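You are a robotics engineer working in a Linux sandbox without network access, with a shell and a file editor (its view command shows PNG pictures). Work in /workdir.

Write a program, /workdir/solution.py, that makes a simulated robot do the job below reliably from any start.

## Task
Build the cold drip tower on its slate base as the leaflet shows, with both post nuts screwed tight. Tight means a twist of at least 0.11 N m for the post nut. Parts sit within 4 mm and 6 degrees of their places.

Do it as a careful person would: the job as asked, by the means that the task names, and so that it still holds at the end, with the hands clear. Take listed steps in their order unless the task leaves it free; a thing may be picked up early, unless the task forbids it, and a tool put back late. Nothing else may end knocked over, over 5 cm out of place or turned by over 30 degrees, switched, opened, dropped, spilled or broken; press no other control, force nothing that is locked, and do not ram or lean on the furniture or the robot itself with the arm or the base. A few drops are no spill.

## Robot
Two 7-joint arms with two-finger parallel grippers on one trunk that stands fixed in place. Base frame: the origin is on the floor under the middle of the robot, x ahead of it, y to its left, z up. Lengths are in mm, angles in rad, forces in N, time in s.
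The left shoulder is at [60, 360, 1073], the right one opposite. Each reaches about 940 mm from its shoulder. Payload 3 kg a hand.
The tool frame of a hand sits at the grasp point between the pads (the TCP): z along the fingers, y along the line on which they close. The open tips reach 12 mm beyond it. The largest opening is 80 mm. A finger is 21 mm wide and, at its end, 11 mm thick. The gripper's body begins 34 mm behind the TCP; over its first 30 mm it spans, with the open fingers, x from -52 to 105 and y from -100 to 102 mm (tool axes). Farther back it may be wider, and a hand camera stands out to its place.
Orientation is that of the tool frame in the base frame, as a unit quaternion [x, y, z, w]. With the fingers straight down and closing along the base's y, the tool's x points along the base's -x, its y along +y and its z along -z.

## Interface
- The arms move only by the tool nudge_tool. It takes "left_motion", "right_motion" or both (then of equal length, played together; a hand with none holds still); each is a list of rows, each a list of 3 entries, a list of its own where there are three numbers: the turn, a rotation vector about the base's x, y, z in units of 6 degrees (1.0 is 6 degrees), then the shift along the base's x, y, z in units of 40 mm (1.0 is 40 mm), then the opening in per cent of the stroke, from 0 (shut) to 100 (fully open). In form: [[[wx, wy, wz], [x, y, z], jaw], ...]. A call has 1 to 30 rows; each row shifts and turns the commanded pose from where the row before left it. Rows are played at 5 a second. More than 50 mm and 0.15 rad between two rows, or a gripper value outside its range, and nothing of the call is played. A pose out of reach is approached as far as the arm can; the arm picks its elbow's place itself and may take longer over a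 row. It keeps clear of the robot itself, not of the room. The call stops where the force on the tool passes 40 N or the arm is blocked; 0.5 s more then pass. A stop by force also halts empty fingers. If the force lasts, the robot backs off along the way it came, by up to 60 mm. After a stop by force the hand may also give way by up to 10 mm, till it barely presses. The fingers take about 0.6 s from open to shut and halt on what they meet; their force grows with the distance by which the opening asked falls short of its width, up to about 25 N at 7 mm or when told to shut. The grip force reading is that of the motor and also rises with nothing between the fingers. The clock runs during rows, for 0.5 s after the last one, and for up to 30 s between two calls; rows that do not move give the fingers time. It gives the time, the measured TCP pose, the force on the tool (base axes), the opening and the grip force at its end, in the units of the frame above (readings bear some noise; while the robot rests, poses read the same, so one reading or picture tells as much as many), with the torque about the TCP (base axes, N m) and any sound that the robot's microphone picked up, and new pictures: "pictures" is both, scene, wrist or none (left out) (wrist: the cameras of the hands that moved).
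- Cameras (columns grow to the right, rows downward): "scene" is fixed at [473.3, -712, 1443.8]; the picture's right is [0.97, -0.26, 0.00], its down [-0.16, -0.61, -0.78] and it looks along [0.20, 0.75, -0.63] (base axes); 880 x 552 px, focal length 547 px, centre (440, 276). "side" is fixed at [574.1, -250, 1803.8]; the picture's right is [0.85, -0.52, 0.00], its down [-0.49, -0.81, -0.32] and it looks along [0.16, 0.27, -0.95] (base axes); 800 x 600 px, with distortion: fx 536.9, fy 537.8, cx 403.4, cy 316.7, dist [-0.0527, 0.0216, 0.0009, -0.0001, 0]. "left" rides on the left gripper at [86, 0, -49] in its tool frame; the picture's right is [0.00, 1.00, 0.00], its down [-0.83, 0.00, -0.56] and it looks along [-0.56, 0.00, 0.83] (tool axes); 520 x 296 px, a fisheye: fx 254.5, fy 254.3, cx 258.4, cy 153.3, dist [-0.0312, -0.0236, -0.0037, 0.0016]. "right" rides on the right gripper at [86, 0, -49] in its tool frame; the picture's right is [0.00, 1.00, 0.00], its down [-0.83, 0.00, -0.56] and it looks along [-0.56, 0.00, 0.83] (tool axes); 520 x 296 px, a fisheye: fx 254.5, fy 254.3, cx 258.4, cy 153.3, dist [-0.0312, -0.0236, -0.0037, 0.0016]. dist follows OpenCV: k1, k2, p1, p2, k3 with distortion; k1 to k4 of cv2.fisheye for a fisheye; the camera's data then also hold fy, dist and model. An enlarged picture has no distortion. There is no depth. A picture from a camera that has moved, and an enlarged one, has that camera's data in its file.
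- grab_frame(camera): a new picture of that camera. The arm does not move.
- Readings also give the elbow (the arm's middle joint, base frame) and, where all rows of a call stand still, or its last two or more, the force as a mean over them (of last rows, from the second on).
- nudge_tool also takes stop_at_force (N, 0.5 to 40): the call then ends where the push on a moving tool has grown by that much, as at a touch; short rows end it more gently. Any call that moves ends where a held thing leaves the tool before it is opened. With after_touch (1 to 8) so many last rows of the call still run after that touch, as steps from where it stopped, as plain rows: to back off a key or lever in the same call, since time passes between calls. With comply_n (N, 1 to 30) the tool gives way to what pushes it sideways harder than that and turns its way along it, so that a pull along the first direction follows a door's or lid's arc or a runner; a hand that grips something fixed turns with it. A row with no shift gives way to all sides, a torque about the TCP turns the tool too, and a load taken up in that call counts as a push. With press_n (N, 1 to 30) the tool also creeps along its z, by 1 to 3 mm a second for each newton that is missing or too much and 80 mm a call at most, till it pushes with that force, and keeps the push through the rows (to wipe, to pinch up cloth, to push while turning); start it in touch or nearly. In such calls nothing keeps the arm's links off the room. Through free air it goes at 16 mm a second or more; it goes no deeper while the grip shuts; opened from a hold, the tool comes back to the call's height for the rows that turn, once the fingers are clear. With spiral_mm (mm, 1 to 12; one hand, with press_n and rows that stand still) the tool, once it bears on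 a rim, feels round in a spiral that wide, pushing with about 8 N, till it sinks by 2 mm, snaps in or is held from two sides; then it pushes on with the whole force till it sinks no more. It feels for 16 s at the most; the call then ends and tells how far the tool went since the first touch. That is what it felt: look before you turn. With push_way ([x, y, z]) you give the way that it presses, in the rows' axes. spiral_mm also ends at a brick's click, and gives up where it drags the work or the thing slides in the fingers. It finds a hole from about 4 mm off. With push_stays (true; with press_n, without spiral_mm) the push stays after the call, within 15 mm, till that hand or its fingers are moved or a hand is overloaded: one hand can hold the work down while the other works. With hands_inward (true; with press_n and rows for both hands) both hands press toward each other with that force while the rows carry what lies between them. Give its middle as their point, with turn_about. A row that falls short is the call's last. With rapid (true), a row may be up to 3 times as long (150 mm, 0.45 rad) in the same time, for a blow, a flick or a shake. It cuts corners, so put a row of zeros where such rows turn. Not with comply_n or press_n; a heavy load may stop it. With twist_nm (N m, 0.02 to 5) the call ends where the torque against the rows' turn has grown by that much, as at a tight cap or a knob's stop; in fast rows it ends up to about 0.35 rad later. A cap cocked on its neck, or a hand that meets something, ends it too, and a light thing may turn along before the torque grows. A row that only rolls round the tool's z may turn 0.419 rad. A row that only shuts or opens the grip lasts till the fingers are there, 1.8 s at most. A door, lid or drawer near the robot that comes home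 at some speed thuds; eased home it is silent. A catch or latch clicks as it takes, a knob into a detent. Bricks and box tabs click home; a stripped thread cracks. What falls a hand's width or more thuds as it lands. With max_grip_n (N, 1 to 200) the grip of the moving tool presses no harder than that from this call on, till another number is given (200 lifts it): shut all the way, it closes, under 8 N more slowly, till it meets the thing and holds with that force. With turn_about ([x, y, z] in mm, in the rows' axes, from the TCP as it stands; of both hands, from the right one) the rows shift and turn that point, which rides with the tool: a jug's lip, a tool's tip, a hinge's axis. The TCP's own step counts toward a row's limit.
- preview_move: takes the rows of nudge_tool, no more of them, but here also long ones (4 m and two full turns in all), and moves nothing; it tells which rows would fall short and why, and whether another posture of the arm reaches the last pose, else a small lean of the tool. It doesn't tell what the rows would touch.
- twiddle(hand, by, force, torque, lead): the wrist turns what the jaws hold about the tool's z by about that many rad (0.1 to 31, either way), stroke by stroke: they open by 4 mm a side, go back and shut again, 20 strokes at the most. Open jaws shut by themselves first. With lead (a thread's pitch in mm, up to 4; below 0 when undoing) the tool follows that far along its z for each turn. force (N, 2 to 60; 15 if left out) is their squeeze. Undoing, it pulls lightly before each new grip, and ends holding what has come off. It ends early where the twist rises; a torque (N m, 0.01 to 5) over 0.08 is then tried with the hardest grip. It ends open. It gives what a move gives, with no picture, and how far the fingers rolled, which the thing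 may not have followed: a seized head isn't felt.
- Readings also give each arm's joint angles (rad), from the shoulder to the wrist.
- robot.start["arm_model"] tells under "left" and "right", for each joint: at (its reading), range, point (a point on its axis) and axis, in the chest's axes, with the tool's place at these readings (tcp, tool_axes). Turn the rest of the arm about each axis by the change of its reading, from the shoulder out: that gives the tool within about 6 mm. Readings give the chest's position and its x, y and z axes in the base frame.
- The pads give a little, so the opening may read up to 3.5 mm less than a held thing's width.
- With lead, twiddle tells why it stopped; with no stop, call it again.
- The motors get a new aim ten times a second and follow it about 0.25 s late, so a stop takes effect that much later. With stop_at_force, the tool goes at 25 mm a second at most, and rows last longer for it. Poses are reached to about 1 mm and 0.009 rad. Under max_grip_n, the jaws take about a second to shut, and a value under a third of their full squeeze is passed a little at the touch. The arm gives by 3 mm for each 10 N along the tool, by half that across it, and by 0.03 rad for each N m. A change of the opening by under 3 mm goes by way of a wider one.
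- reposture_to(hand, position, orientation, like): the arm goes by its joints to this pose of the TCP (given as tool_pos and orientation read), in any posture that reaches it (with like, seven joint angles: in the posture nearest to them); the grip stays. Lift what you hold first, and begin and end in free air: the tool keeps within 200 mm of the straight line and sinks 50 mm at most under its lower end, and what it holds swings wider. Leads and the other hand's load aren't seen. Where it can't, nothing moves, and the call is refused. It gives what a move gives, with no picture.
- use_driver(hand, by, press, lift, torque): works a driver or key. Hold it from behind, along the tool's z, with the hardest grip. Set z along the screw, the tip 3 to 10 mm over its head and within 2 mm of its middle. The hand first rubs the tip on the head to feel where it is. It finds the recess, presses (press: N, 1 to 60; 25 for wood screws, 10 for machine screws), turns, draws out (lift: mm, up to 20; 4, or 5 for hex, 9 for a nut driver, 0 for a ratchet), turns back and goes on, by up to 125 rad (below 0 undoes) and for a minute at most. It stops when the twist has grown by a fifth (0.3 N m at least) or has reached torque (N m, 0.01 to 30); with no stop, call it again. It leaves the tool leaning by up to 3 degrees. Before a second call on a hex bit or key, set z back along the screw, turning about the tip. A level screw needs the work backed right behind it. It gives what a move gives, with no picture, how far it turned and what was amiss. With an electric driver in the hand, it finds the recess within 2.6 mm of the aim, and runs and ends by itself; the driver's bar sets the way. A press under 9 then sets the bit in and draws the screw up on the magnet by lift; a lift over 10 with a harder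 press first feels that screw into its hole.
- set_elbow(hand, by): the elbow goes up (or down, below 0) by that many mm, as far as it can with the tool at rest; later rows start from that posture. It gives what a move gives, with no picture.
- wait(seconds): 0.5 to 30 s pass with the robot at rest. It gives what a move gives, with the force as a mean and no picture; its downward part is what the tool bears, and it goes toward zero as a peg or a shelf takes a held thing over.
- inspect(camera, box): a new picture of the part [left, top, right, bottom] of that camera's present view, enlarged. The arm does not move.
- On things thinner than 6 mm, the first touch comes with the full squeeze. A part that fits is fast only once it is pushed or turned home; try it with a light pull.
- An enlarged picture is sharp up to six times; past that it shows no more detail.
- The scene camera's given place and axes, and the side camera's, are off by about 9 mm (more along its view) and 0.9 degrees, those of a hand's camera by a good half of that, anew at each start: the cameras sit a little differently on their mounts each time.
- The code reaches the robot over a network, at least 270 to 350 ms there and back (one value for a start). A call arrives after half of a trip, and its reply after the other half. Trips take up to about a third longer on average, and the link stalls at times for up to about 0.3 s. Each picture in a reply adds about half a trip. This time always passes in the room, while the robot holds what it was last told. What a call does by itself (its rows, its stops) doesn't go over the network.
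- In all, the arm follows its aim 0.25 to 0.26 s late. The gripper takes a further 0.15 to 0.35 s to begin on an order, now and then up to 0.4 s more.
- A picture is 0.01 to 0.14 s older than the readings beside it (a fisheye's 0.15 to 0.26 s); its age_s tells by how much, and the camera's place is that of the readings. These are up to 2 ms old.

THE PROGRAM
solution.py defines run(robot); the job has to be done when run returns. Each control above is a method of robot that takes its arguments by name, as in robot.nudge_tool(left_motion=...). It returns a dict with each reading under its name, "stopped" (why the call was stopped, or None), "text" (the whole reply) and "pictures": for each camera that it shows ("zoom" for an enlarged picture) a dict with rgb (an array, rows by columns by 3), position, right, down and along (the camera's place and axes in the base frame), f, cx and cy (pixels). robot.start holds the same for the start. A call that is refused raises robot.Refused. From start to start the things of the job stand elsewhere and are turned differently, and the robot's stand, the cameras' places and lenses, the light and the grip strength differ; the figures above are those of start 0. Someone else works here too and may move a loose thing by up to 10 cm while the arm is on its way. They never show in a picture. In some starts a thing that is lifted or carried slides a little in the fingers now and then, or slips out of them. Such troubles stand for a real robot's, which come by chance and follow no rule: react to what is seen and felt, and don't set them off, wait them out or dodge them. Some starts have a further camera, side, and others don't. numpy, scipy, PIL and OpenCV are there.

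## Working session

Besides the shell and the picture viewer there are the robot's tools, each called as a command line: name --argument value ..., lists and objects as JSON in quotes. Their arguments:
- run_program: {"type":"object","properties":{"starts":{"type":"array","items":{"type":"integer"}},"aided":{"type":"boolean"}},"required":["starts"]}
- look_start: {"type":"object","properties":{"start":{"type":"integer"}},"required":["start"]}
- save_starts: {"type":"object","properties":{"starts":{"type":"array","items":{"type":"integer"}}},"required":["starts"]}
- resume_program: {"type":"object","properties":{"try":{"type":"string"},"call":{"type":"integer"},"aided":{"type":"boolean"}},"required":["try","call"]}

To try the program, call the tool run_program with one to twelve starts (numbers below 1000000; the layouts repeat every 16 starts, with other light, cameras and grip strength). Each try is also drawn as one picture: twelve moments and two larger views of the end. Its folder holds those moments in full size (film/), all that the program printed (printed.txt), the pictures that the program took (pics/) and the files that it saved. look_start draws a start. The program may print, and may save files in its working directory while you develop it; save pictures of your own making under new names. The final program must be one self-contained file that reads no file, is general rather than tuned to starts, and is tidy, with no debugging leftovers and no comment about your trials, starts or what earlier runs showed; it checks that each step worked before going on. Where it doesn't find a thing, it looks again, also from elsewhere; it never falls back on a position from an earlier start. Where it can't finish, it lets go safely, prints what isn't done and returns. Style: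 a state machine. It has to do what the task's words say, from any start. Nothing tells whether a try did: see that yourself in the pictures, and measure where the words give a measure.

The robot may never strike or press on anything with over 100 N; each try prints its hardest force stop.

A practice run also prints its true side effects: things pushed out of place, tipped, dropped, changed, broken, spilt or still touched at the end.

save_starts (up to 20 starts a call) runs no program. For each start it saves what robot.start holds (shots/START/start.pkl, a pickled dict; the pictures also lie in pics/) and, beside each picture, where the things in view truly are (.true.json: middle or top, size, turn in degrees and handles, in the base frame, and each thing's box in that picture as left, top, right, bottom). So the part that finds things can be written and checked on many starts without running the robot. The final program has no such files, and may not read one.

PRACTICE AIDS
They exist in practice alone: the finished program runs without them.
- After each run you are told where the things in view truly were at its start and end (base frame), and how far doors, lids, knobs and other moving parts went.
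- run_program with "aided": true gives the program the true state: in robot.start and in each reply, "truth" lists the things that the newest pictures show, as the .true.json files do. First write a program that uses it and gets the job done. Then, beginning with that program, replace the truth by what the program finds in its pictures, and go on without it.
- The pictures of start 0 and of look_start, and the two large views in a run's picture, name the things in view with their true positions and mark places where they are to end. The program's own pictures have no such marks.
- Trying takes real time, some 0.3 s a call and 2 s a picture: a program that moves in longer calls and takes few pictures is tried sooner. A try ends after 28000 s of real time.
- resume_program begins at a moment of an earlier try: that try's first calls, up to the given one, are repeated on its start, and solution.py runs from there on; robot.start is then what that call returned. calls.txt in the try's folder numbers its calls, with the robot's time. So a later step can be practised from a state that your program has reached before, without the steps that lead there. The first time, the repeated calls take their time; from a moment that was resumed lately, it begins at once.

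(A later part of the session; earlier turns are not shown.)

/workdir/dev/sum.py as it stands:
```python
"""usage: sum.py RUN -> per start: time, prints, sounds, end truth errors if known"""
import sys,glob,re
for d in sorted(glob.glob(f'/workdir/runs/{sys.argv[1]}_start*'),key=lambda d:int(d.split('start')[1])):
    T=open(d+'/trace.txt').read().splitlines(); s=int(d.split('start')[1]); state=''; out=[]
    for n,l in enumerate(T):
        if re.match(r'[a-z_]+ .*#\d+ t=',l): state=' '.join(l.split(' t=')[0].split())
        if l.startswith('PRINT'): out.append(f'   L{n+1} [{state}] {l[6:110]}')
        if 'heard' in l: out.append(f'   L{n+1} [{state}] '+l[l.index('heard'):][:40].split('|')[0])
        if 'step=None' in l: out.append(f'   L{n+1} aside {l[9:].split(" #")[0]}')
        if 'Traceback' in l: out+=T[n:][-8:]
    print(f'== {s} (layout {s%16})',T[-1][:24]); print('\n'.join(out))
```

```bash
cd /workdir; python3 dev/sum.py 026 2>&1 | cut -c1-220 | head -150
```

```text
== 34 (layout 2) PROBE 0 False [ 534.8 -2

== 41 (layout 9) END 763 2258.7 741.46540
   L519 [lift needle #516] INJECT drop needle
   L520 [lift needle #516] heard: thud
   L521 [lift needle #516] carry: the right hand has lost what it held
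   L561 [approach needle #614] approach: the left arm was held up: stopped in row 13 (left hand): the force on the tool passed its limi
   L586 [lift needle #634] heard: crash, thud, thud, thud, thud 
   L590 [carry needle #636] heard: thud, thud, thud, thud 
   L606 [release needle #646] heard: thud 
   L611 [verify needle #648] verify: the needle is not seen in its place
    picture = self.robot.inspect(camera=self.name, box=[int(edge) for edge in box])["pictures"]["zoom"]
              ~~~~~~~~~~~~~~~~~~^^^^^^^^^^^^^^^^^^^^^^^^^^^^^^^^^^^^^^^^^^^^^^^^^^^
  File "solution.py", line 1948, in call
    if TAG['clock'] > globals().get('CAP', 1900): raise RuntimeError('time cap')
                                                  ^^^^^^^^^^^^^^^^^^^^^^^^^^^^^^
RuntimeError: time cap

END 763 2258.7 741.465400458
== 42 (layout 10) END 608 1531.1 193.60410
   L22 aside nut
   L32 [carry nut #80] heard: thud 
   L33 [carry nut #80] carry: the left hand has lost what it held
   L42 aside nut
   L52 [carry nut #98] carry: the left hand has lost what it held
   L201 [lift glass #220] lift: the left hand has lost what it held
   L352 [lift shelf #344] lift: the shelf does not come up
   L534 [lift tank #526] INJECT drop tank
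   L535 [lift tank #526] carry: the right hand has lost what it held
   L648 [finish #607] the tower is built
== 45 (layout 13) END 676 1709.4 206.08730
   L23 aside nut
   L296 [lift spreader #291] lift: the right hand has lost what it held
   L316 [carry spreader #309] carry: the right hand has lost what it held
   L335 [lift spreader #324] lift: the right hand has lost what it held
   L577 [approach lid #555] approach: the hand met something over the lid
   L589 [approach lid #566] approach: the hand met something over the lid
   L632 [lift needle #607] lift: the right hand has lost what it held
   L650 [lift needle #622] INJECT drop needle
   L651 [lift needle #622] carry: the right hand has lost what it held
   L665 [grasp needle #638] grasp: the needle is not where it was
   L720 [finish #675] the tower is built
== 47 (layout 15) END 615 1535.1 204.80198
   L485 [approach lid #483] approach: the hand met something over the lid
   L497 [approach lid #494] approach: the hand met something over the lid
   L509 [approach lid #506] approach: the hand met something over the lid
   L521 [approach lid #519] approach: the hand met something over the lid
   L533 [approach lid #530] approach: the hand met something over the lid
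   L545 [approach lid #542] approach: the hand met something over the lid
   L557 [approach lid #553] approach: the hand met something over the lid
   L656 [finish #613] the tower is built
== 48 (layout 0) END 595 1485.0 178.61963
   L56 [lift dark post #102] INJECT drop dark post
   L58 [lift dark post #102] carry: the left arm was held up: stopped in row 7 (left hand): the arm was blocked (hand on something ou
   L124 [lift funnel #145] INJECT drop funnel
   L128 [lift funnel #145] carry: the right hand has lost what it held
   L320 [grasp basket #265] grasp: the basket is not where it was
   L660 [lift tank #509] INJECT drop tank
   L662 [lift tank #509] heard: thud 
   L664 [lift tank #509] carry: the right hand has lost what it held
   L804 [finish #593] the tower is built
== 49 (layout 1) END 797 2258.3 997.19058
   L56 [lift dark post #103] INJECT drop dark post
   L57 [lift dark post #103] carry: the left hand has lost what it held
   L148 aside basket
   L151 [approach basket #285] approach: the hand met something over the basket
   L160 aside basket
   L162 [approach basket #296] approach: the left arm was held up: stopped in row 5 (left hand): the force on the tool passed its limit
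   L175 aside basket
   L178 [approach basket #306] approach: the basket is not where it was
   L190 aside basket
   L196 [approach basket #316] approach: the hand met something over the basket
   L208 aside basket
   L210 [approach basket #328] approach: the left arm was held up: stopped in row 17 (left hand): the force on the tool passed its limi
   L458 aside basket
   L504 [lift basket #519] INJECT drop basket
   L508 [lift basket #519] carry: the left hand has lost what it held
   L877 [grasp lid #784] grasp: the hand met something at the lid
  File "solution.py", line 998, in play
    reply = self.robot.nudge_tool(**{self.name + "_motion": rows}, **options)
  File "solution.py", line 1948, in call
    if TAG['clock'] > globals().get('CAP', 1900): raise RuntimeError('time cap')
                                                  ^^^^^^^^^^^^^^^^^^^^^^^^^^^^^^
RuntimeError: time cap

END 797 2258.3 997.190588883
== 51 (layout 3) END 609 1486.6 185.18339
   L192 [lift pale post #217] INJECT drop pale post
   L193 [lift pale post #217] carry: the left hand has lost what it held
   L296 [lift spreader #310] INJECT drop spreader
   L297 [lift spreader #310] heard: thud
   L298 [lift spreader #310] carry: the right hand has lost what it held
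   L606 [finish #607] the tower is built
== 52 (layout 4) END 568 1469.9 190.92211
   L498 [lift lid #497] INJECT drop lid
   L499 [lift lid #497] carry: the left hand has lost what it held
   L580 [finish #566] the tower is built
== 53 (layout 5) END 790 2139.9 432.83566
   L165 [lift glass #188] INJECT drop glass
   L166 [lift glass #188] heard: thud
   L167 [lift glass #188] carry: the left hand has lost what it held
   L355 [lift nut #347] INJECT drop nut
   L356 [lift nut #347] carry: the left hand has lost what it held
   L510 [approach tank #534] approach: the tank is not where it was
   L556 [verify tank #574] verify: the tank is not seen in its place
   L578 [approach tank #623] approach: the hand met something over the tank
   L590 [approach tank #634] approach: the hand met something over the tank
   L602 [approach tank #645] approach: the hand met something over the tank
   L617 [grasp tank #660] grasp: the hand met something at the tank
   L629 [approach tank #669] approach: the hand met something over the tank
   L641 [approach tank #681] approach: the hand met something over the tank
   L660 [carry tank #702] carry: the right arm finds no clear way
   L796 [finish #788] the tower is built
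== 54 (layout 6) END 281 1026.9 502.05386
   L35 [lift carafe #84] INJECT drop carafe
   L37 [lift carafe #84] heard: thud, thud 
   L39 [lift carafe #84] carry: the left hand has lost what it held
   L134 [finish #280] not done: carafe, dark post, dark post, funnel, shelf, glass, pale post, pale post, basket, spreader, sh
== 56 (layout 8) END 553 1652.7 546.61135
   L23 aside shelf
   L126 [approach funnel #157] approach: the hand met something over the funnel
   L141 [grasp funnel #175] grasp: the hand met something at the funnel
   L275 [lift pale post #279] INJECT drop pale post
   L276 [lift pale post #279] carry: the right hand has lost what it held
   L296 [grasp pale post #308] heard: thud, thud, thud 
   L297 [grasp pale post #308] grasp: the hand met something at the pale post
   L428 [lift shelf #392] INJECT drop shelf
   L430 [lift shelf #392] heard: thud 
   L432 [lift shelf #392] carry: the right hand has lost what it held
   L482 [verify shelf #425] verify: the shelf is not seen in its place
   L500 [survey #438] heard: thud 
   L597 [finish #551] not done: shelf, nut, nut, tank, lid, needle
```

```bash
cd /workdir; cat src/10_head.py src/20_shapes.py src/30_parts.py
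```

```text
"""Builds the cold drip tower of the leaflet with two arms and their hand cameras.

The parts are found by fitting their outlines to enlarged pictures of the hand cameras. Each is
then fetched along a path that is checked against a model of the room, measured once more in the
fingers, lowered into its seat by feel, and checked by its height and by a picture.
Lengths are in mm, angles in rad, forces in N; poses are 4 x 4 matrices in the base frame.
"""
import contextlib
import itertools
from dataclasses import dataclass
from functools import cached_property

import cv2
import numpy as np
from scipy.optimize import least_squares
from scipy.sparse.csgraph import dijkstra
from scipy.spatial.transform import Rotation

# ------------------------------------------------------------------------------------- geometry

UP = np.array([0.0, 0.0, 1.0])
DOWNWARD = np.diag([-1.0, 1.0, -1.0])
DEG = np.pi / 180


def norm(v):
    return np.linalg.norm(v, axis=-1)


def unit(v):
    return v / (norm(v)[..., None] + 1e-12)


def dot(a, b):
    return np.sum(a * b, axis=-1)


def across(v, axis):
    """The part of v that is square to a unit axis."""
    return v - dot(v, axis)[..., None] * axis


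def wrap(angle):
    return (angle + np.pi) % (2 * np.pi) - np.pi


def turn(vector):
    vector = np.asarray(vector, float)
    return Rotation.from_rotvec(vector.reshape(-1, 3)).as_matrix().reshape(vector.shape + (3,))


def turn_vector(rotation):
    return Rotation.from_matrix(rotation).as_rotvec()


def turn_between(a, b):
    """The least rotation that takes the unit vector a to b."""
    axis = np.cross(a, b)
    return turn(unit(axis) * np.arctan2(norm(axis), dot(a, b))[..., None])


def frame(position=(0, 0, 0), rotation=np.eye(3)):
    position, rotation = np.asarray(position, float), np.asarray(rotation, float)
    pose = np.zeros(np.broadcast_shapes(position.shape[:-1], rotation.shape[:-2]) + (4, 4))
    pose[..., :3, :3], pose[..., :3, 3], pose[..., 3, 3] = rotation, position, 1
    return pose


def inverse(pose):
    return np.linalg.inv(pose)


def apply(pose, points):
    """Points (n, 3) under one pose, or under each of many."""
    return points @ np.swapaxes(pose[..., :3, :3], -1, -2) + pose[..., None, :3, 3]


def spot(pose, height=0.0):
    """The point at that height on the z axis of a pose."""
    return pose[..., :3, 3] + height * pose[..., :3, 2]


def shifted(pose, shift):
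    return frame(spot(pose) + shift, pose[..., :3, :3])


def lean(pose):
    return np.arccos(np.clip(pose[..., 2, 2], -1, 1))


def heading(pose):
    return np.arctan2(pose[..., 1, 0], pose[..., 0, 0])


def grid(*axes):
    return np.array(list(itertools.product(*axes)), float)


def box_around(point, reach):
    return point + grid(*[[-r, r] for r in np.broadcast_to(reach, 3)])


def steps(reach, step):
    """Evenly spaced values from -reach to reach."""
    n = int(np.ceil(reach / step))
    return np.arange(-n, n + 1) * step


# --------------------------------------------------------------------------------------- shapes

class Turned:
    """A solid of revolution about z, given by its outline as (radius, height) corners."""

    CELL = 0.25

    def __init__(self, outline, clear=False, unseen=()):
        self.outline = np.array(outline, float)
        self.radius, self.height = self.outline.max(axis=0)
        self.clear = clear
        self.rims = np.array([c for c in outline if c[0] > 0 and c not in unseen], float)
        sides = [(a, b) for a, b in zip(outline, outline[1:])
                 if b[1] - a[1] > 2 * abs(b[0] - a[0]) and min(a[0], b[0]) > 0]
        self.sides = np.array(sides, float).reshape(-1, 2, 2)
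        size = (int(self.height / self.CELL) + 3, int(self.radius / self.CELL) + 3)
        self.solid = np.zeros(size, np.uint8)
        corners = np.round((self.outline / self.CELL + [-0.5, 0.5]) * 16).astype(np.int32)
        cv2.fillPoly(self.solid, [corners], 1, shift=4)
        axis_side = cv2.copyMakeBorder(self.solid, 0, 0, 2, 0, cv2.BORDER_REPLICATE)
        self.solid = cv2.erode(axis_side, np.ones((3, 3)))[:, 2:].astype(bool)
        self.solid[[0, -1]] = self.solid[:, -1] = False
        self.drums = self._drums()

    def _drums(self):
        """A stack of cylinders (radius, bottom, top) that holds the solid."""
        drums = []
        for a, b in zip(self.outline, self.outline[1:]):
            radius = max(a[0], b[0])
            if b[1] <= a[1]:
                continue
            if drums and abs(drums[-1][0] - radius) < 1 and drums[-1][2] == a[1]:
                drums[-1] = (max(radius, drums[-1][0]), drums[-1][1], b[1])
            else:
                drums.append((radius, a[1], b[1]))
        return drums

    def holds(self, points):
        radius = np.hypot(points[..., 0], points[..., 1]) / self.CELL
        row = np.clip(points[..., 2] / self.CELL + 1, 0, self.solid.shape[0] - 1)
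        return self.solid[row.astype(int), np.minimum(radius, self.solid.shape[1] - 1).astype(int)]

    def distance(self, points):
        radius, least = np.hypot(points[..., 0], points[..., 1]), np.inf
        for r, bottom, top in self.drums:
            out, over = radius - r, np.abs(points[..., 2] - (bottom + top) / 2) - (top - bottom) / 2
            gap = np.hypot(np.maximum(out, 0), np.maximum(over, 0))
            least = np.minimum(least, gap + np.minimum(np.maximum(out, over), 0))
        return least

    def edges(self, eye, spacing):
        """Points and directions of the rims, and of the sides as they stand out against an eye."""
        lines = [circle(0, 0, z, r, spacing) for r, z in self.rims]
        away = np.hypot(eye[0], eye[1])
        for (r0, z0), (r1, z1) in self.sides:
            if away > 1.2 * max(r0, r1):
                for sign in (-1, 1):
                    angle = np.arctan2(eye[1], eye[0]) + sign * np.arccos(r0 / away)
                    way = np.array([np.cos(angle), np.sin(angle), 0])
                    lines.append(segment(way * r0 + UP * z0, way * r1 + UP * z1, spacing))
        return tuple(np.concatenate(part) for part in zip(*lines))

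    @cached_property
    def marks(self):
        """A few points, spread through the solid, at which to judge its colour."""
        heights, radii = np.nonzero(self.solid)
        bulk = np.cumsum(radii + 1.0)
        chosen = np.searchsorted(bulk, (np.arange(14) + 0.5) / 14 * bulk[-1])
        angle, radii = 2.4 * np.arange(14), 0.9 * radii[chosen]
        return self.CELL * np.column_stack([radii * np.cos(angle), radii * np.sin(angle), heights[chosen]])

    def hull(self, border):
        """Points that enclose the solid with a border."""
        return np.vstack([circle(0, 0, z, self.radius + border, 10)[0] for z in (-border, self.height + border)])

    def depth(self, up):
        """How far the solid reaches below its middle when up, in its own frame, points upward."""
        return np.max(self.outline[:, 0] * np.hypot(up[0], up[1]) - (self.outline[:, 1] - self.height / 2) * up[2])

    def leans(self):
        """The angles from upright at which the solid can rest on a table."""
        hull = cv2.convexHull(np.vstack([self.outline, self.outline * [-1, 1]]).astype(np.float32))[:, 0]
        sides = np.roll(hull, -1, axis=0) - hull
        return np.unique(np.abs(np.arctan2(sides[:, 1], sides[:, 0]))[norm(sides) > 9.5].round(2))

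    @cached_property
    def balls(self):
        """Spheres (x, y, z, radius) that stand for the solid while it is carried."""
        balls = []
        for r, bottom, top in self.drums:
            size = min(r, 8.0) if r > 14 else r
            inset = min(0.7 * size, (top - bottom) / 2)
            count = 1 if size == r else 12
            for z in np.linspace(bottom + inset, top - inset, int((top - bottom) / 12) + 1):
                for angle in np.arange(count) * 2 * np.pi / count:
                    balls.append([(r - size) * np.cos(angle), (r - size) * np.sin(angle), z, size])
        return np.array(balls)


class Slab:
    """A block, long along x, with round holes (x, radius) and raised rims (radius, height)."""

    clear = False

    def __init__(self, length, width, height, holes, rims=()):
        self.half = np.array([length, width, height]) / 2
        self.height, self.radius = height, np.hypot(length, width) / 2
        self.holes, self.rims = holes, rims
        x, y, z = self.half
        self.balls = grid(np.linspace(5 - x, x - 5, 15), [5 - y, 0, y - 5], [z], [z + 1])
        self.marks = grid(np.linspace(8 - x, x - 8, 6), [8 - y, y - 8], [height])

    def distance(self, points):
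        out = np.abs(points - UP * self.half[2]) - self.half
        return norm(np.maximum(out, 0)) + np.minimum(out.max(axis=-1), 0)

    def holds(self, points):
        inside = self.distance(points) < -0.25
        for x, r in self.holes:
            inside &= np.hypot(points[..., 0] - x, points[..., 1]) > r + 0.25
        return inside

    def edges(self, eye, spacing):
        corners = self.half * [[1, 1, 2], [1, -1, 2], [-1, -1, 2], [-1, 1, 2]]
        lines = [segment(a * level, b * level, 2 * spacing)
                 for a, b in zip(corners, np.roll(corners, 1, axis=0))
                 for level in ([1, 1, 1], [1, 1, 0])[:1 if self.rims else 2]]
        lines += [circle(x, 0, self.height, r, spacing / 2) for x, r in self.holes]
        lines += [circle(0, 0, z, r, spacing) for r, z in self.rims]
        return tuple(np.concatenate(part) for part in zip(*lines))

    def hull(self, border):
        return box_around(UP * self.half[2], self.half + border)

    def depth(self, up):
        return self.half @ np.abs(up)

    def leans(self):
        return [0.0]


def circle(x, y, z, radius, spacing):
    count = max(8, int(2 * np.pi * radius / spacing))
    angle = np.arange(count) * 2 * np.pi / count
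    way = np.stack([np.cos(angle), np.sin(angle), 0 * angle], axis=1)
    return np.array([x, y, z]) + radius * way, np.cross(UP, way)


def segment(a, b, spacing):
    count = max(1, int(norm(b - a) / spacing))
    share = (np.arange(count)[:, None] + 0.5) / count
    return a + share * (b - a), np.tile(unit(b - a), (count, 1))


def in_the_way(shape, points, eye):
    """Whether the shape, in its own frame, lies between each of the points and the eye."""
    way = unit(eye - points)
    middle = UP * shape.height / 2
    reach = np.hypot(shape.radius, shape.height / 2)
    nearest = dot(middle - points, way)
    half = np.sqrt(np.maximum(reach ** 2 - dot(points - middle, points - middle) + nearest ** 2, 0))
    start, end = np.maximum(nearest - half, 0.4), np.minimum(nearest + half, norm(eye - points))
    some = end > start
    share = np.linspace(0, 1, 44) ** 1.7
    along = start[some, None] + share * (end - start)[some, None]
    hidden = np.zeros(len(points), bool)
    hidden[some] = shape.holds(points[some, None] + along[..., None] * way[some, None]).any(axis=1)
    return hidden


# ---------------------------------------------------------------------------------------- parts

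POST_X = 74.0
SHAPES = {
    "base": Slab(200, 110, 30, [(-POST_X, 4.5), (POST_X, 4.5)], [(33.5, 36.2), (31.3, 36.2)]),
    "shelf": Slab(184, 56, 10, [(-POST_X, 4.5), (POST_X, 4.5), (0, 19)]),
    "dark post": Turned([(0, 0), (1.9, 0), (3.8, 3), (3.8, 24), (10.9, 24), (10.9, 142), (3.8, 142),
                         (3.8, 163), (1.9, 166), (0, 166)], unseen=[(3.8, 3), (3.8, 163)]),
    "pale post": Turned([(0, 0), (10.9, 0), (10.9, 118), (3.85, 118), (3.85, 140.5), (3, 142), (0, 142)],
                        unseen=[(3.85, 140.5)]),
    "carafe": Turned([(0, 0), (29, 0), (29, 78), (26.5, 78), (26.5, 5), (0, 5)], clear=True),
    "funnel": Turned([(5, 0), (23.7, 0), (25.7, 2), (25.7, 7), (29, 7), (29, 17), (24, 17), (5, 2)]),
    "glass": Turned([(0, 0), (6, 0), (18, 10), (18, 20), (25, 20), (25, 70), (22.5, 70), (22.5, 24),
                     (0, 24)], clear=True, unseen=[(6, 0), (18, 10), (18, 20)]),
    "basket": Turned([(0, 0), (19.7, 0), (21.7, 2), (21.7, 38), (26, 38), (26, 48), (19, 48), (19, 20),
                      (0, 20)], unseen=[(19, 20), (19.7, 0), (21.7, 38)]),
    "spreader": Turned([(0, 0), (16.5, 0), (18, 2), (18, 6.8), (26.1, 6.8), (26.1, 9.8), (7, 9.8), (7, 21.9),
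                        (0, 21.9)], unseen=[(18, 2)]),
    "nut": Turned([(0, 0), (10.3, 0), (10.3, 5.7), (13.7, 5.7), (13.7, 15.7), (11.05, 19.7), (0, 19.7)]),
    "tank": Turned([(0, 0), (6, 0), (18, 10), (18, 20), (29, 20), (29, 90), (26.5, 90), (26.5, 24),
                    (0, 24)], clear=True, unseen=[(6, 0), (18, 10), (18, 20)]),
    "lid": Turned([(3.5, 0), (24.2, 0), (25.7, 2), (25.7, 7), (29.1, 7), (29.1, 18), (7, 18), (3.5, 14)]),
    "needle": Turned([(0, 0), (0.8, 0), (2.6, 6), (2.6, 88), (8.8, 88), (8.8, 102), (0, 102)],
                     unseen=[(0.8, 0), (2.6, 6)]),
    "shelf rest": Slab(170, 50, 10, []),
    "ring": Turned([(18.7, 0), (24.8, 0), (24.8, 20.3), (18.7, 20.3)], unseen=[(18.7, 0)]),
    "post stand": Turned([(4.5, 0), (13.5, 0), (13.5, 22), (4.5, 22)]),
    "peg": Turned([(0, 0), (4, 0), (4, 14), (0, 14)]),
    "needle stand": Turned([(3.7, 0), (11.4, 0), (11.4, 40), (3.7, 40)]),
    "needle in its stand": Turned([(0, 0), (11.4, 0), (11.4, 40), (2.6, 40), (2.6, 88), (8.8, 88),
                                   (8.8, 102), (0, 102)]),
    "turning hand": Turned([(0, 0), (50, 0), (50, 30), (118, 30), (118, 170), (150, 170), (150, 300), (0, 300)]),
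}
STANDS = {"dark post": "post stand", "pale post": "peg", "needle": "needle stand", "shelf": "shelf rest",
          "glass": "ring", "tank": "ring"}
RAISED = {"shelf": 10.0}

# Lightness, redness and blueness against the mat, and how much the lightness may vary.
TINTS = {
    "dark post": (-1.3, 0.37, -0.3, 0.35), "pale post": (-0.35, 0.1, -0.23, 0.3),
    "shelf": (-1.0, 0.34, -0.26, 0.3), "carafe": (-0.75, 0.28, -0.3, 0.4),
    "funnel": (-0.1, 0.0, 0.0, 0.2), "basket": (-0.7, 0.0, 0.0, 0.5),
    "spreader": (-0.7, 0.48, -0.44, 0.7), "nut": (-1.3, 0.0, 0.05, 0.4),
    "tank": (-0.7, -0.33, 0.31, 0.45), "lid": (-1.05, 0.3, -0.21, 0.3),
    "needle": (-0.65, 0.22, -0.68, 0.55), "needle in its stand": (-0.55, 0.2, -0.38, 0.5),
    "ring": (-0.55, 0.2, -0.3, 0.4),
}


@dataclass(eq=False)
class Thing:
    kind: str
    pose: np.ndarray

    @property
    def shape(self):
        return SHAPES[self.kind]

    @property
    def middle(self):
        return spot(self.pose, self.shape.height / 2)

    def distance(self, points):
        return self.shape.distance((points - spot(self.pose)) @ self.pose[:3, :3])

    def hides(self, points, eye):
        local = apply(inverse(self.pose), np.vstack([points, eye]))
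        return in_the_way(self.shape, local[:-1], local[-1])
```

```bash
cd /workdir; cat src/50_room.py src/60_arm.py
```

```text
# ----------------------------------------------------------------------------- room and routes

TABLE_HEIGHT = 748.0
MAT_MIDDLE, MAT_HALF, MAT_THICKNESS = np.array([71.0, 0]), np.array([210.0, 380]), 8.0
AMPLE = 40.0
TRAVEL_GAP = 22.0
STATE_SCALE = np.array([1, 1, 1, 200, 200, 200.0])


def tool_poses(states):
    """Poses of a hand from its states: x, y, z, yaw, roll and tilt (camera upward is above 0)."""
    rotation = Rotation.from_euler("ZXY", states[..., 3:].reshape(-1, 3)).as_matrix() @ DOWNWARD
    return frame(states[..., :3], rotation.reshape(states.shape[:-1] + (3, 3)))


def hand_balls(gap):
    """Spheres (x, y, z, radius) that fill a hand in its tool frame; the finger tips come first."""
    fingers = [[x, s * (gap / 2 + out), z, r] for xs, out, z, r in
               (((-4, 4), 6, 5.5, 6.5), ((-4, 4), 6.5, -4, 6.5), ((0,), 10, -15, 10.5), ((0,), 13, -28, 13))
               for x in xs for s in (-1, 1)]
    return np.vstack([
        fingers, grid([0], steps(84, 14), [-57], [20.5]), grid([0], steps(72, 24), [-84, -100], [31]),
        grid([-41], [-7, 7], [-59, -77], [13]), [[90, 0, -70, 24], [65, 0, -83, 13], [45, 0, -91, 13]],
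        grid([0], [0], [-140, -175, -207, -242], [49]), grid([0], [-68, -36, 36, 68], [-140], [34])])


class Limb:
    """The build of one arm: what it reaches, and where its links then are."""

    UPPER, FORE, WRIST, HAND, DROP = 326.6, 392.8, 88.0, 207.0, 12.1 * DEG
    ROLL_MIDDLE, ROLL_RANGE = -0.785, 2.86

    def __init__(self, shoulder):
        self.shoulder = shoulder
        self.side = np.sign(shoulder[1])

    def state(self, poses):
        """The states of tool poses, with the yaw counted the way that the wrist can wind."""
        many = poses.reshape(-1, 4, 4)
        angles, out = Rotation.from_matrix(many[:, :3, :3] @ DOWNWARD).as_euler("ZXY"), spot(many) - self.shoulder
        about = np.arctan2(out[:, 1], out[:, 0]) + self.side * (self.ROLL_MIDDLE + self.posture(many)[2])
        angles[:, 0] = about + wrap(angles[:, 0] - about)
        return np.column_stack([spot(many), angles]).reshape(poses.shape[:-2] + (6,))

    def posture(self, poses):
        """For each tool pose: the joints' leeway (about mm), spheres along the forearm, and the wrist's roll."""
        axis, hub = poses[:, :3, 2], spot(poses, -self.HAND)
        back = unit(across(self.shoulder + 300 * UP - hub, axis))
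        for _ in range(5):
            wrist = hub + self.WRIST * back
            span, way = norm(wrist - self.shoulder), unit(wrist - self.shoulder)
            up = unit(across(UP, way))
            along = np.minimum((span ** 2 + self.UPPER ** 2 - self.FORE ** 2) / (2 * span), self.UPPER)
            elbow = self.shoulder + along[:, None] * way
            elbow += np.sqrt(np.maximum(self.UPPER ** 2 - along ** 2, 0))[:, None] * up
            line = unit(wrist - elbow)
            top = unit(across(up, line))
            forearm = line * np.cos(self.DROP) - top * np.sin(self.DROP)
            back = -unit(across(forearm, axis))
        bend = np.arccos(np.clip(dot(forearm, axis), -1, 1))
        twist = np.arccos(np.clip(-dot(unit(across(axis, forearm)), unit(across(top, forearm))), -1, 1))
        roll = np.arctan2(dot(np.cross(back, poses[:, :3, 0]), axis), dot(back, poses[:, :3, 0]))
        roll = wrap(-self.side * roll - self.ROLL_MIDDLE)
        outward = dot(elbow - self.shoulder, unit(across(way, UP)))
        angles = np.min([bend - 0.25, 2.6 - bend, 2.0 - twist, self.ROLL_RANGE - 0.12 - np.abs(roll)], axis=0)
        leeway = np.min([self.UPPER + self.FORE - 2 - span, outward - 25, 200 * angles], axis=0)
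        inward = -self.side * unit(np.cross(forearm, axis))
        centres = [wrist - s * forearm + k * inward for s, k in
                   ((0, 0), (55, 0), (110, 0), (165, 0), (220, 0), (280, 0), (0, 78), (55, 78), (110, 70))]
        return leeway, np.stack(centres + [(hub + wrist) / 2], axis=1), roll


class Room:
    """The table with its things, the leaflet behind them and the wall shelf above."""

    def __init__(self):
        self.things = []
        self.base = None

    @property
    def floor(self):
        return TABLE_HEIGHT if self.base is None else spot(self.base.pose)[2]

    @property
    def middle(self):
        """The middle of the mat, seen from above."""
        return np.zeros(2) if self.base is None else spot(self.base.pose)[:2] + MAT_MIDDLE

    def add(self, thing, with_stand):
        """Notes a thing; one that stands is set exactly upright, on its stand if it has one."""
        self.things.append(thing)
        if lean(thing.pose) < 4 * DEG:
            foot = np.append(thing.middle[:2], self.level(thing.middle))
            rotation = turn(heading(thing.pose) * UP)
            raised = RAISED.get(thing.kind, 0)
            thing.pose = frame(foot + raised * (spot(thing.pose)[2] - foot[2] > raised / 2) * UP, rotation)
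            if with_stand and STANDS.get(thing.kind, "ring") != "ring":
                self.things.append(Thing(STANDS[thing.kind], frame(foot, rotation)))

    def without(self, *things):
        return [thing for thing in self.things if thing not in things]

    def beyond_mat(self, points):
        """How far each point lies outside the mat, seen from above; below 0 inside."""
        if self.base is None:
            return np.full(points.shape[:-1], -AMPLE)
        return (np.abs(points[..., :2] - self.middle) - MAT_HALF).max(axis=-1)

    def level(self, points):
        """The height of the mat or the table under each point."""
        return self.floor - MAT_THICKNESS * (self.beyond_mat(points) > 0)

    def ground(self, points):
        """The distance of each point from the mat and the table."""
        up, out = points[..., 2] - self.floor, self.beyond_mat(points) - 1
        return np.minimum(up + MAT_THICKNESS, np.where(out > 0, np.hypot(out, np.maximum(up, 0)), up))

    def places(self, step, border=28):
        """Points all over the mat and the strip of table round it."""
        return self.middle + grid(*[steps(half + border, step) for half in MAT_HALF])

    def walls(self, points):
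        if self.base is None:
            return np.full(points.shape[:-1], AMPLE * 10)
        out, up = points[..., 0] - spot(self.base.pose)[0], points[..., 2] - self.floor
        before, below = 150 - out, 515 - up
        shelf = np.hypot(np.maximum(before, 0), np.maximum(below, 0)) + np.minimum(np.maximum(before, below), 0)
        return np.minimum(shelf, 0.93 * (290 + 0.4 * up - out))

    def gaps(self, centres, radii, things):
        """The gap between each of many spheres and the nearest of some things, up to AMPLE."""
        least, radii = np.full(centres.shape[:-1], AMPLE), np.broadcast_to(radii, centres.shape[:-1])
        low = (centres - radii[..., None]).reshape(-1, 3).min(axis=0)
        high = (centres + radii[..., None]).reshape(-1, 3).max(axis=0)
        for thing in things:
            middle, reach = thing.middle, np.hypot(thing.shape.radius, thing.shape.height / 2) + AMPLE
            if np.all((middle > low - reach) & (middle < high + reach)):
                apart = centres - middle
                near = np.einsum("...i,...i", apart, apart) < (radii + reach) ** 2
                least[near] = np.minimum(least[near], thing.distance(centres[near]) - radii[near])
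        return least

    def clearance(self, limb, poses, gap, things, load=None):
        """For each tool pose, the least gap of arm, hand and load, and the leeway of the joints."""
        leeway, links, _ = limb.posture(poses)
        clear, some = np.full(len(poses), -AMPLE), leeway > 0
        if some.any():
            balls = hand_balls(gap) if load is None else np.vstack([hand_balls(gap), load])
            centres = np.concatenate([apply(poses[some], balls[:, :3]), links[some]], axis=1)
            radii = np.concatenate([balls[:, 3], np.full(links.shape[1], 62.0)])
            over_floor = self.ground(centres) - radii
            over_floor[:, :12] = np.where(over_floor[:, :12] > 0.5, AMPLE, -1)
            other_arm = limb.side * centres[..., 1] + 330 - radii
            clear[some] = np.min([self.gaps(centres, radii, things), self.walls(centres) - radii,
                                  over_floor, other_arm], axis=(0, 2))
        return clear, leeway

    def route(self, limb, start, goal, gap, things, load=None):
        """States that lead from start to goal clear of everything, by preference high up; or None."""
        end_gaps, end_leeway = self.clearance(limb, tool_poses(np.array([start, goal])), gap, things, load)
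        if end_leeway[1] <= 0 or end_gaps[1] < 0:
            return None

        def free(states):
            clear, leeway = self.clearance(limb, tool_poses(states), gap, things, load)
            away = norm((states[:, None] - [start, goal]) * STATE_SCALE)
            wanted = np.minimum(TRAVEL_GAP, (end_gaps - 1.5 + 0.12 * away).min(axis=1))
            return ((clear >= wanted) & (leeway > 0)) | (away[:, 0] < 12)

        for count in (60, 300, 900):
            nodes = self._waypoints(limb, start, goal, count)
            nodes = np.vstack([start, goal, nodes[free(nodes)][:count // 5 + 30]])
            apart = nodes[:, None] - nodes
            low = np.clip((self.floor + 210 - nodes[:, 2]) / 120, 0, 1)
            cost = norm(apart * STATE_SCALE) + 1.5 * norm(apart[..., :2]) * (low[:, None] + low) + 50
            known = set()
            for _ in range(count * 2):
                total, before = dijkstra(cost, indices=0, return_predecessors=True)
                if np.isinf(total[1]):
                    break
                chain = [1]
                while chain[0]:
                    chain.insert(0, before[chain[0]])
                for a, b in zip(chain, chain[1:]):
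                    if (a, b) not in known:
                        samples = int(norm(apart[a, b] * STATE_SCALE) / 9) + 2
                        if not free(np.linspace(nodes[a], nodes[b], samples)).all():
                            cost[a, b] = cost[b, a] = 0
                            break
                        known.add((a, b))
                else:
                    return nodes[chain]
        return None

    def _waypoints(self, limb, start, goal, count):
        ends = np.array([start, goal])
        heights = [start[2], goal[2]] + list(self.floor + np.array([170, 215, 280, 350, 420]))
        plain = [[*place[:2], z, *way[3:]] for z in heights for place in ends for way in ends]
        chance = np.random.default_rng(count)
        mixed = start + (goal - start) * np.clip(chance.uniform(-0.4, 1.4, (count, 6)), 0, 1)
        mixed[:, :3] += chance.uniform([-170, -130, -20], [30, 130, 240], (count, 3))
        mixed[:, 3] += chance.normal(0, 0.5, count) * (np.arange(count) % 3 == 0)
        return np.vstack([plain, mixed])


# ----------------------------------------------------------------------------------------- arms

FULL_OPENING = 80.0
CAMERA_PLACE = (86.0, 0.0, -49.4)
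SAG_PER_NEWTON = 0.55


class Trouble(Exception):
    """Something did not go as meant."""


class Arm:
    """One arm with its hand, its camera and what it holds."""

    def __init__(self, robot, name, room):
        self.robot, self.name, self.room = robot, name, room
        start = robot.start
        self.limb = Limb(np.add(start["chest position"], start["arm_model"][name]["point"][0]))
        self.other = self.held = self.grip = self.width = None
        self.shunned = []
        self.misreading, self.lag = np.zeros(3), np.zeros(3)
        self.read(start)
        self.aim, self.opening = self.tool, FULL_OPENING
        self.lens = start["pictures"][name]
        self.eye = frame(CAMERA_PLACE, (inverse(self.tool) @ camera_pose(self.lens))[:3, :3])
        self.mount = np.eye(4)
        self.rest = tool_poses(np.array([575, 520 * self.limb.side, 1090, 0, 0, 0]))

    def read(self, reply):
        rotation = Rotation.from_quat(reply[self.name + "_orientation"]).as_matrix()
        self.reading = np.array(reply[self.name + "_tool_pos"])
        self.tool = frame(self.reading - self.misreading, rotation)
        self.joints = reply[self.name + "_joint angles"]
        self.gap = reply[self.name + "_finger_gap"]
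        if self.held:
            self.held.pose = self.tool @ self.grip

    def hold(self, thing):
        """Notes that a thing, at its present pose, is in the fingers."""
        self.held, self.grip, self.width = thing, inverse(self.tool) @ thing.pose, self.gap

    @property
    def load(self):
        if self.held:
            balls = self.held.shape.balls
            return np.column_stack([apply(self.grip, balls[:, :3]), balls[:, 3]])
        return None

    @property
    def sweep(self):
        """The space that the hand fills when it rolls."""
        return Thing("turning hand", self.tool @ frame(rotation=DOWNWARD))

    def clearance(self, poses):
        things = self.room.without(self.held)
        return self.room.clearance(self.limb, poses, max(self.gap, self.opening), things, self.load)

    def play(self, poses, **options):
        """Moves the hand through poses, one to a row; returns why it was stopped, or None."""
        for first in range(0, len(poses), 30):
            rows = []
            for pose in poses[first:first + 30]:
                spin = turn_vector(pose[:3, :3] @ self.aim[:3, :3].T) / (6 * DEG)
                shift = (spot(pose) - spot(self.aim)) / 40
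                rows.append([spin.tolist(), shift.tolist(), 100 * self.opening / FULL_OPENING])
                self.aim = pose
            reply = self.robot.nudge_tool(**{self.name + "_motion": rows}, **options)
            self.read(reply)
            miss, pressed = spot(self.tool) - spot(self.aim), options.get("press_n", 0)
            cut_short = reply["stopped"] or norm(miss) > 12
            if cut_short or pressed:
                sag = 0 if cut_short else SAG_PER_NEWTON * pressed
                self.aim = shifted(self.tool, sag * self.tool[:3, 2] - self.lag)
            else:
                self.lag += 0.5 * (np.clip(miss, -3, 3) - self.lag)
                self.aim = shifted(self.aim, miss - np.clip(miss, -3, 3))
            if self.held and self.gap < self.width - 5:
                self.held = None
                raise Trouble(f"the {self.name} hand has lost what it held")
            if cut_short:
                return reply["stopped"] or "it fell short"
        return None

    def glide(self, states, last=3.0):
        """Moves from the present aim through states, slowing at each; the last row is that long."""
        rows = []
        for k, (a, b) in enumerate(zip(states, states[1:])):
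            length = max(norm(b[:3] - a[:3]), 270 * norm(b[3:] - a[3:]))
            ending = last if k == len(states) - 2 else 5.0
            count = int(np.ceil(max(1, length * np.pi / 2 / 38, np.pi / 2 * np.sqrt(length / ending))))
            rows += [a + (b - a) * (1 - np.cos(np.pi * (n + 1) / count)) / 2 for n in range(count)]
        stopped = self.play(tool_poses(np.array(rows)))
        if stopped:
            raise Trouble(f"the {self.name} arm was held up: {stopped}")

    def go(self, pose, last=3.0):
        """Moves straight to a pose."""
        self.glide(self.limb.state(np.array([self.aim, pose])), last)

    def route(self, pose, *hands):
        start, goal = self.limb.state(np.array([self.aim, pose]))
        things = self.room.without(self.held) + list(hands)
        return self.room.route(self.limb, start, goal, max(self.gap, self.opening), things, self.load)

    def follow(self, pose, last):
        states = self.route(pose, self.other.sweep)
        if states is None:
            raise Trouble(f"the {self.name} arm finds no clear way")
        self.glide(states, last)

    def travel(self, pose, last=3.0):
        """Moves to a pose round whatever is in the way; an arm that twists on the way is set right first."""
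        try:
            self.follow(pose, last)
        except Trouble:
            if abs(self.joints[2]) < 1.3:
                raise
        if abs(self.joints[2]) >= 1.3:
            self.retire()
            self.follow(pose, last)

    def retire(self):
        """Goes to rest, and takes up the plain posture there."""
        if norm(spot(self.aim) - spot(self.rest)) > 30:
            self.follow(self.rest, last=8.0)
        if abs(self.joints[2]) > 0.4:
            out = spot(self.rest) - self.limb.shoulder
            swing = -self.limb.side * np.arctan2(out[1], out[0])
            with contextlib.suppress(self.robot.Refused):
                self.read(self.robot.reposture_to(
                    hand=self.name, position=spot(self.rest).tolist(), like=[swing, 0, 0, 2.05, 0, 1.1, swing],
                    orientation=Rotation.from_matrix(self.rest[:3, :3]).as_quat().tolist()))
                self.aim = self.rest

    def feel(self, shift, force, step=2.0):
        """Moves by a shift in short rows until the hand meets that force; tells whether it did."""
        count = int(np.ceil(norm(shift) / step))
        poses = shifted(self.aim, np.outer(np.arange(1, count + 1) / count, shift))
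        return bool(self.play(poses, stop_at_force=force))

    def steer(self, pose, force):
        """Brings the hand itself, and not just its aim, to a pose nearby; tells whether it met that force."""
        shift = spot(pose) - self.lag - spot(self.aim)
        spin = turn_vector(pose[:3, :3] @ self.tool[:3, :3].T)
        count = int(np.ceil(max(norm(shift) / 2.5, norm(spin) / 0.02))) + 1
        share = np.sin(np.arange(1, count + 1) / count * np.pi / 2)[:, None]
        poses = frame(spot(self.aim) + share * shift, turn(share * spin) @ self.aim[:3, :3])
        return bool(self.play(poses, stop_at_force=force))

    def roll(self, angle, step, **options):
        """Rolls the hand about its own z, as far as the wrist goes; returns why it was stopped, or None."""
        wound = -self.limb.side * (self.joints[6] - Limb.ROLL_MIDDLE)
        angle = np.clip(wound + angle, 0.25 - Limb.ROLL_RANGE, Limb.ROLL_RANGE - 0.25) - wound
        angles = np.linspace(0, angle, int(abs(angle) / step) + 2)[1:]
        return self.play(self.aim @ frame(rotation=turn(np.outer(angles, UP))), **options)

    def set_jaws(self, opening):
        self.opening = min(opening, FULL_OPENING)
        self.play(np.array([self.aim]))

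    def look(self, points):
        """An enlarged picture that takes in some points."""
        local = apply(inverse(self.tool @ self.eye @ self.mount), points)
        slant = np.minimum(np.arctan2(norm(local[:, :2]), local[:, 2]), 1.2)
        spread = slant * np.polyval([*self.lens["dist"][::-1], 1], slant ** 2)
        pixels = unit(local[:, :2]) * spread[:, None] * self.lens["f"] + [self.lens["cx"], self.lens["cy"]]
        size = np.array(self.lens["rgb"].shape[1::-1])
        low, high = np.clip(pixels.min(axis=0), 0, size - 40), np.clip(pixels.max(axis=0), 40, size)
        return self.look_at_box([*low, *np.maximum(high, low + 40)])

    def look_at_box(self, box):
        """An enlarged picture of a box of pixels; it is taken anew while the hand still settles."""
        for _ in range(4):
            picture = self.robot.inspect(camera=self.name, box=[int(edge) for edge in box])["pictures"]["zoom"]
            before, self.tool = self.tool, camera_pose(picture) @ inverse(self.eye)
            drift = inverse(before) @ self.tool
            if norm(spot(drift)) < 1.6 and norm(turn_vector(drift[:3, :3])) < 0.23 * DEG:
                break
        self.misreading += 0.4 * (self.reading - spot(self.tool) - self.misreading)
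        if self.held:
            self.held.pose = self.tool @ self.grip
        return View(picture, self.mount, self.tool, self.gap)

    def look_at(self, *things, border=6.0):
        """An enlarged picture of some things."""
        return self.look(np.vstack([apply(thing.pose, thing.shape.hull(border)) for thing in things]))

    def viewpoints(self, point, distance, yaws, tilts):
        """Tool poses from which the camera has a point in the part of its view clear of the fingers."""
        poses = tool_poses(grid([0], [0], [0], yaws, [0], tilts))
        sight = apply(self.eye, distance * np.array([[0, -np.sin(9 * DEG), np.cos(9 * DEG)]]))
        return shifted(poses, point - apply(poses, sight)[:, 0])
```

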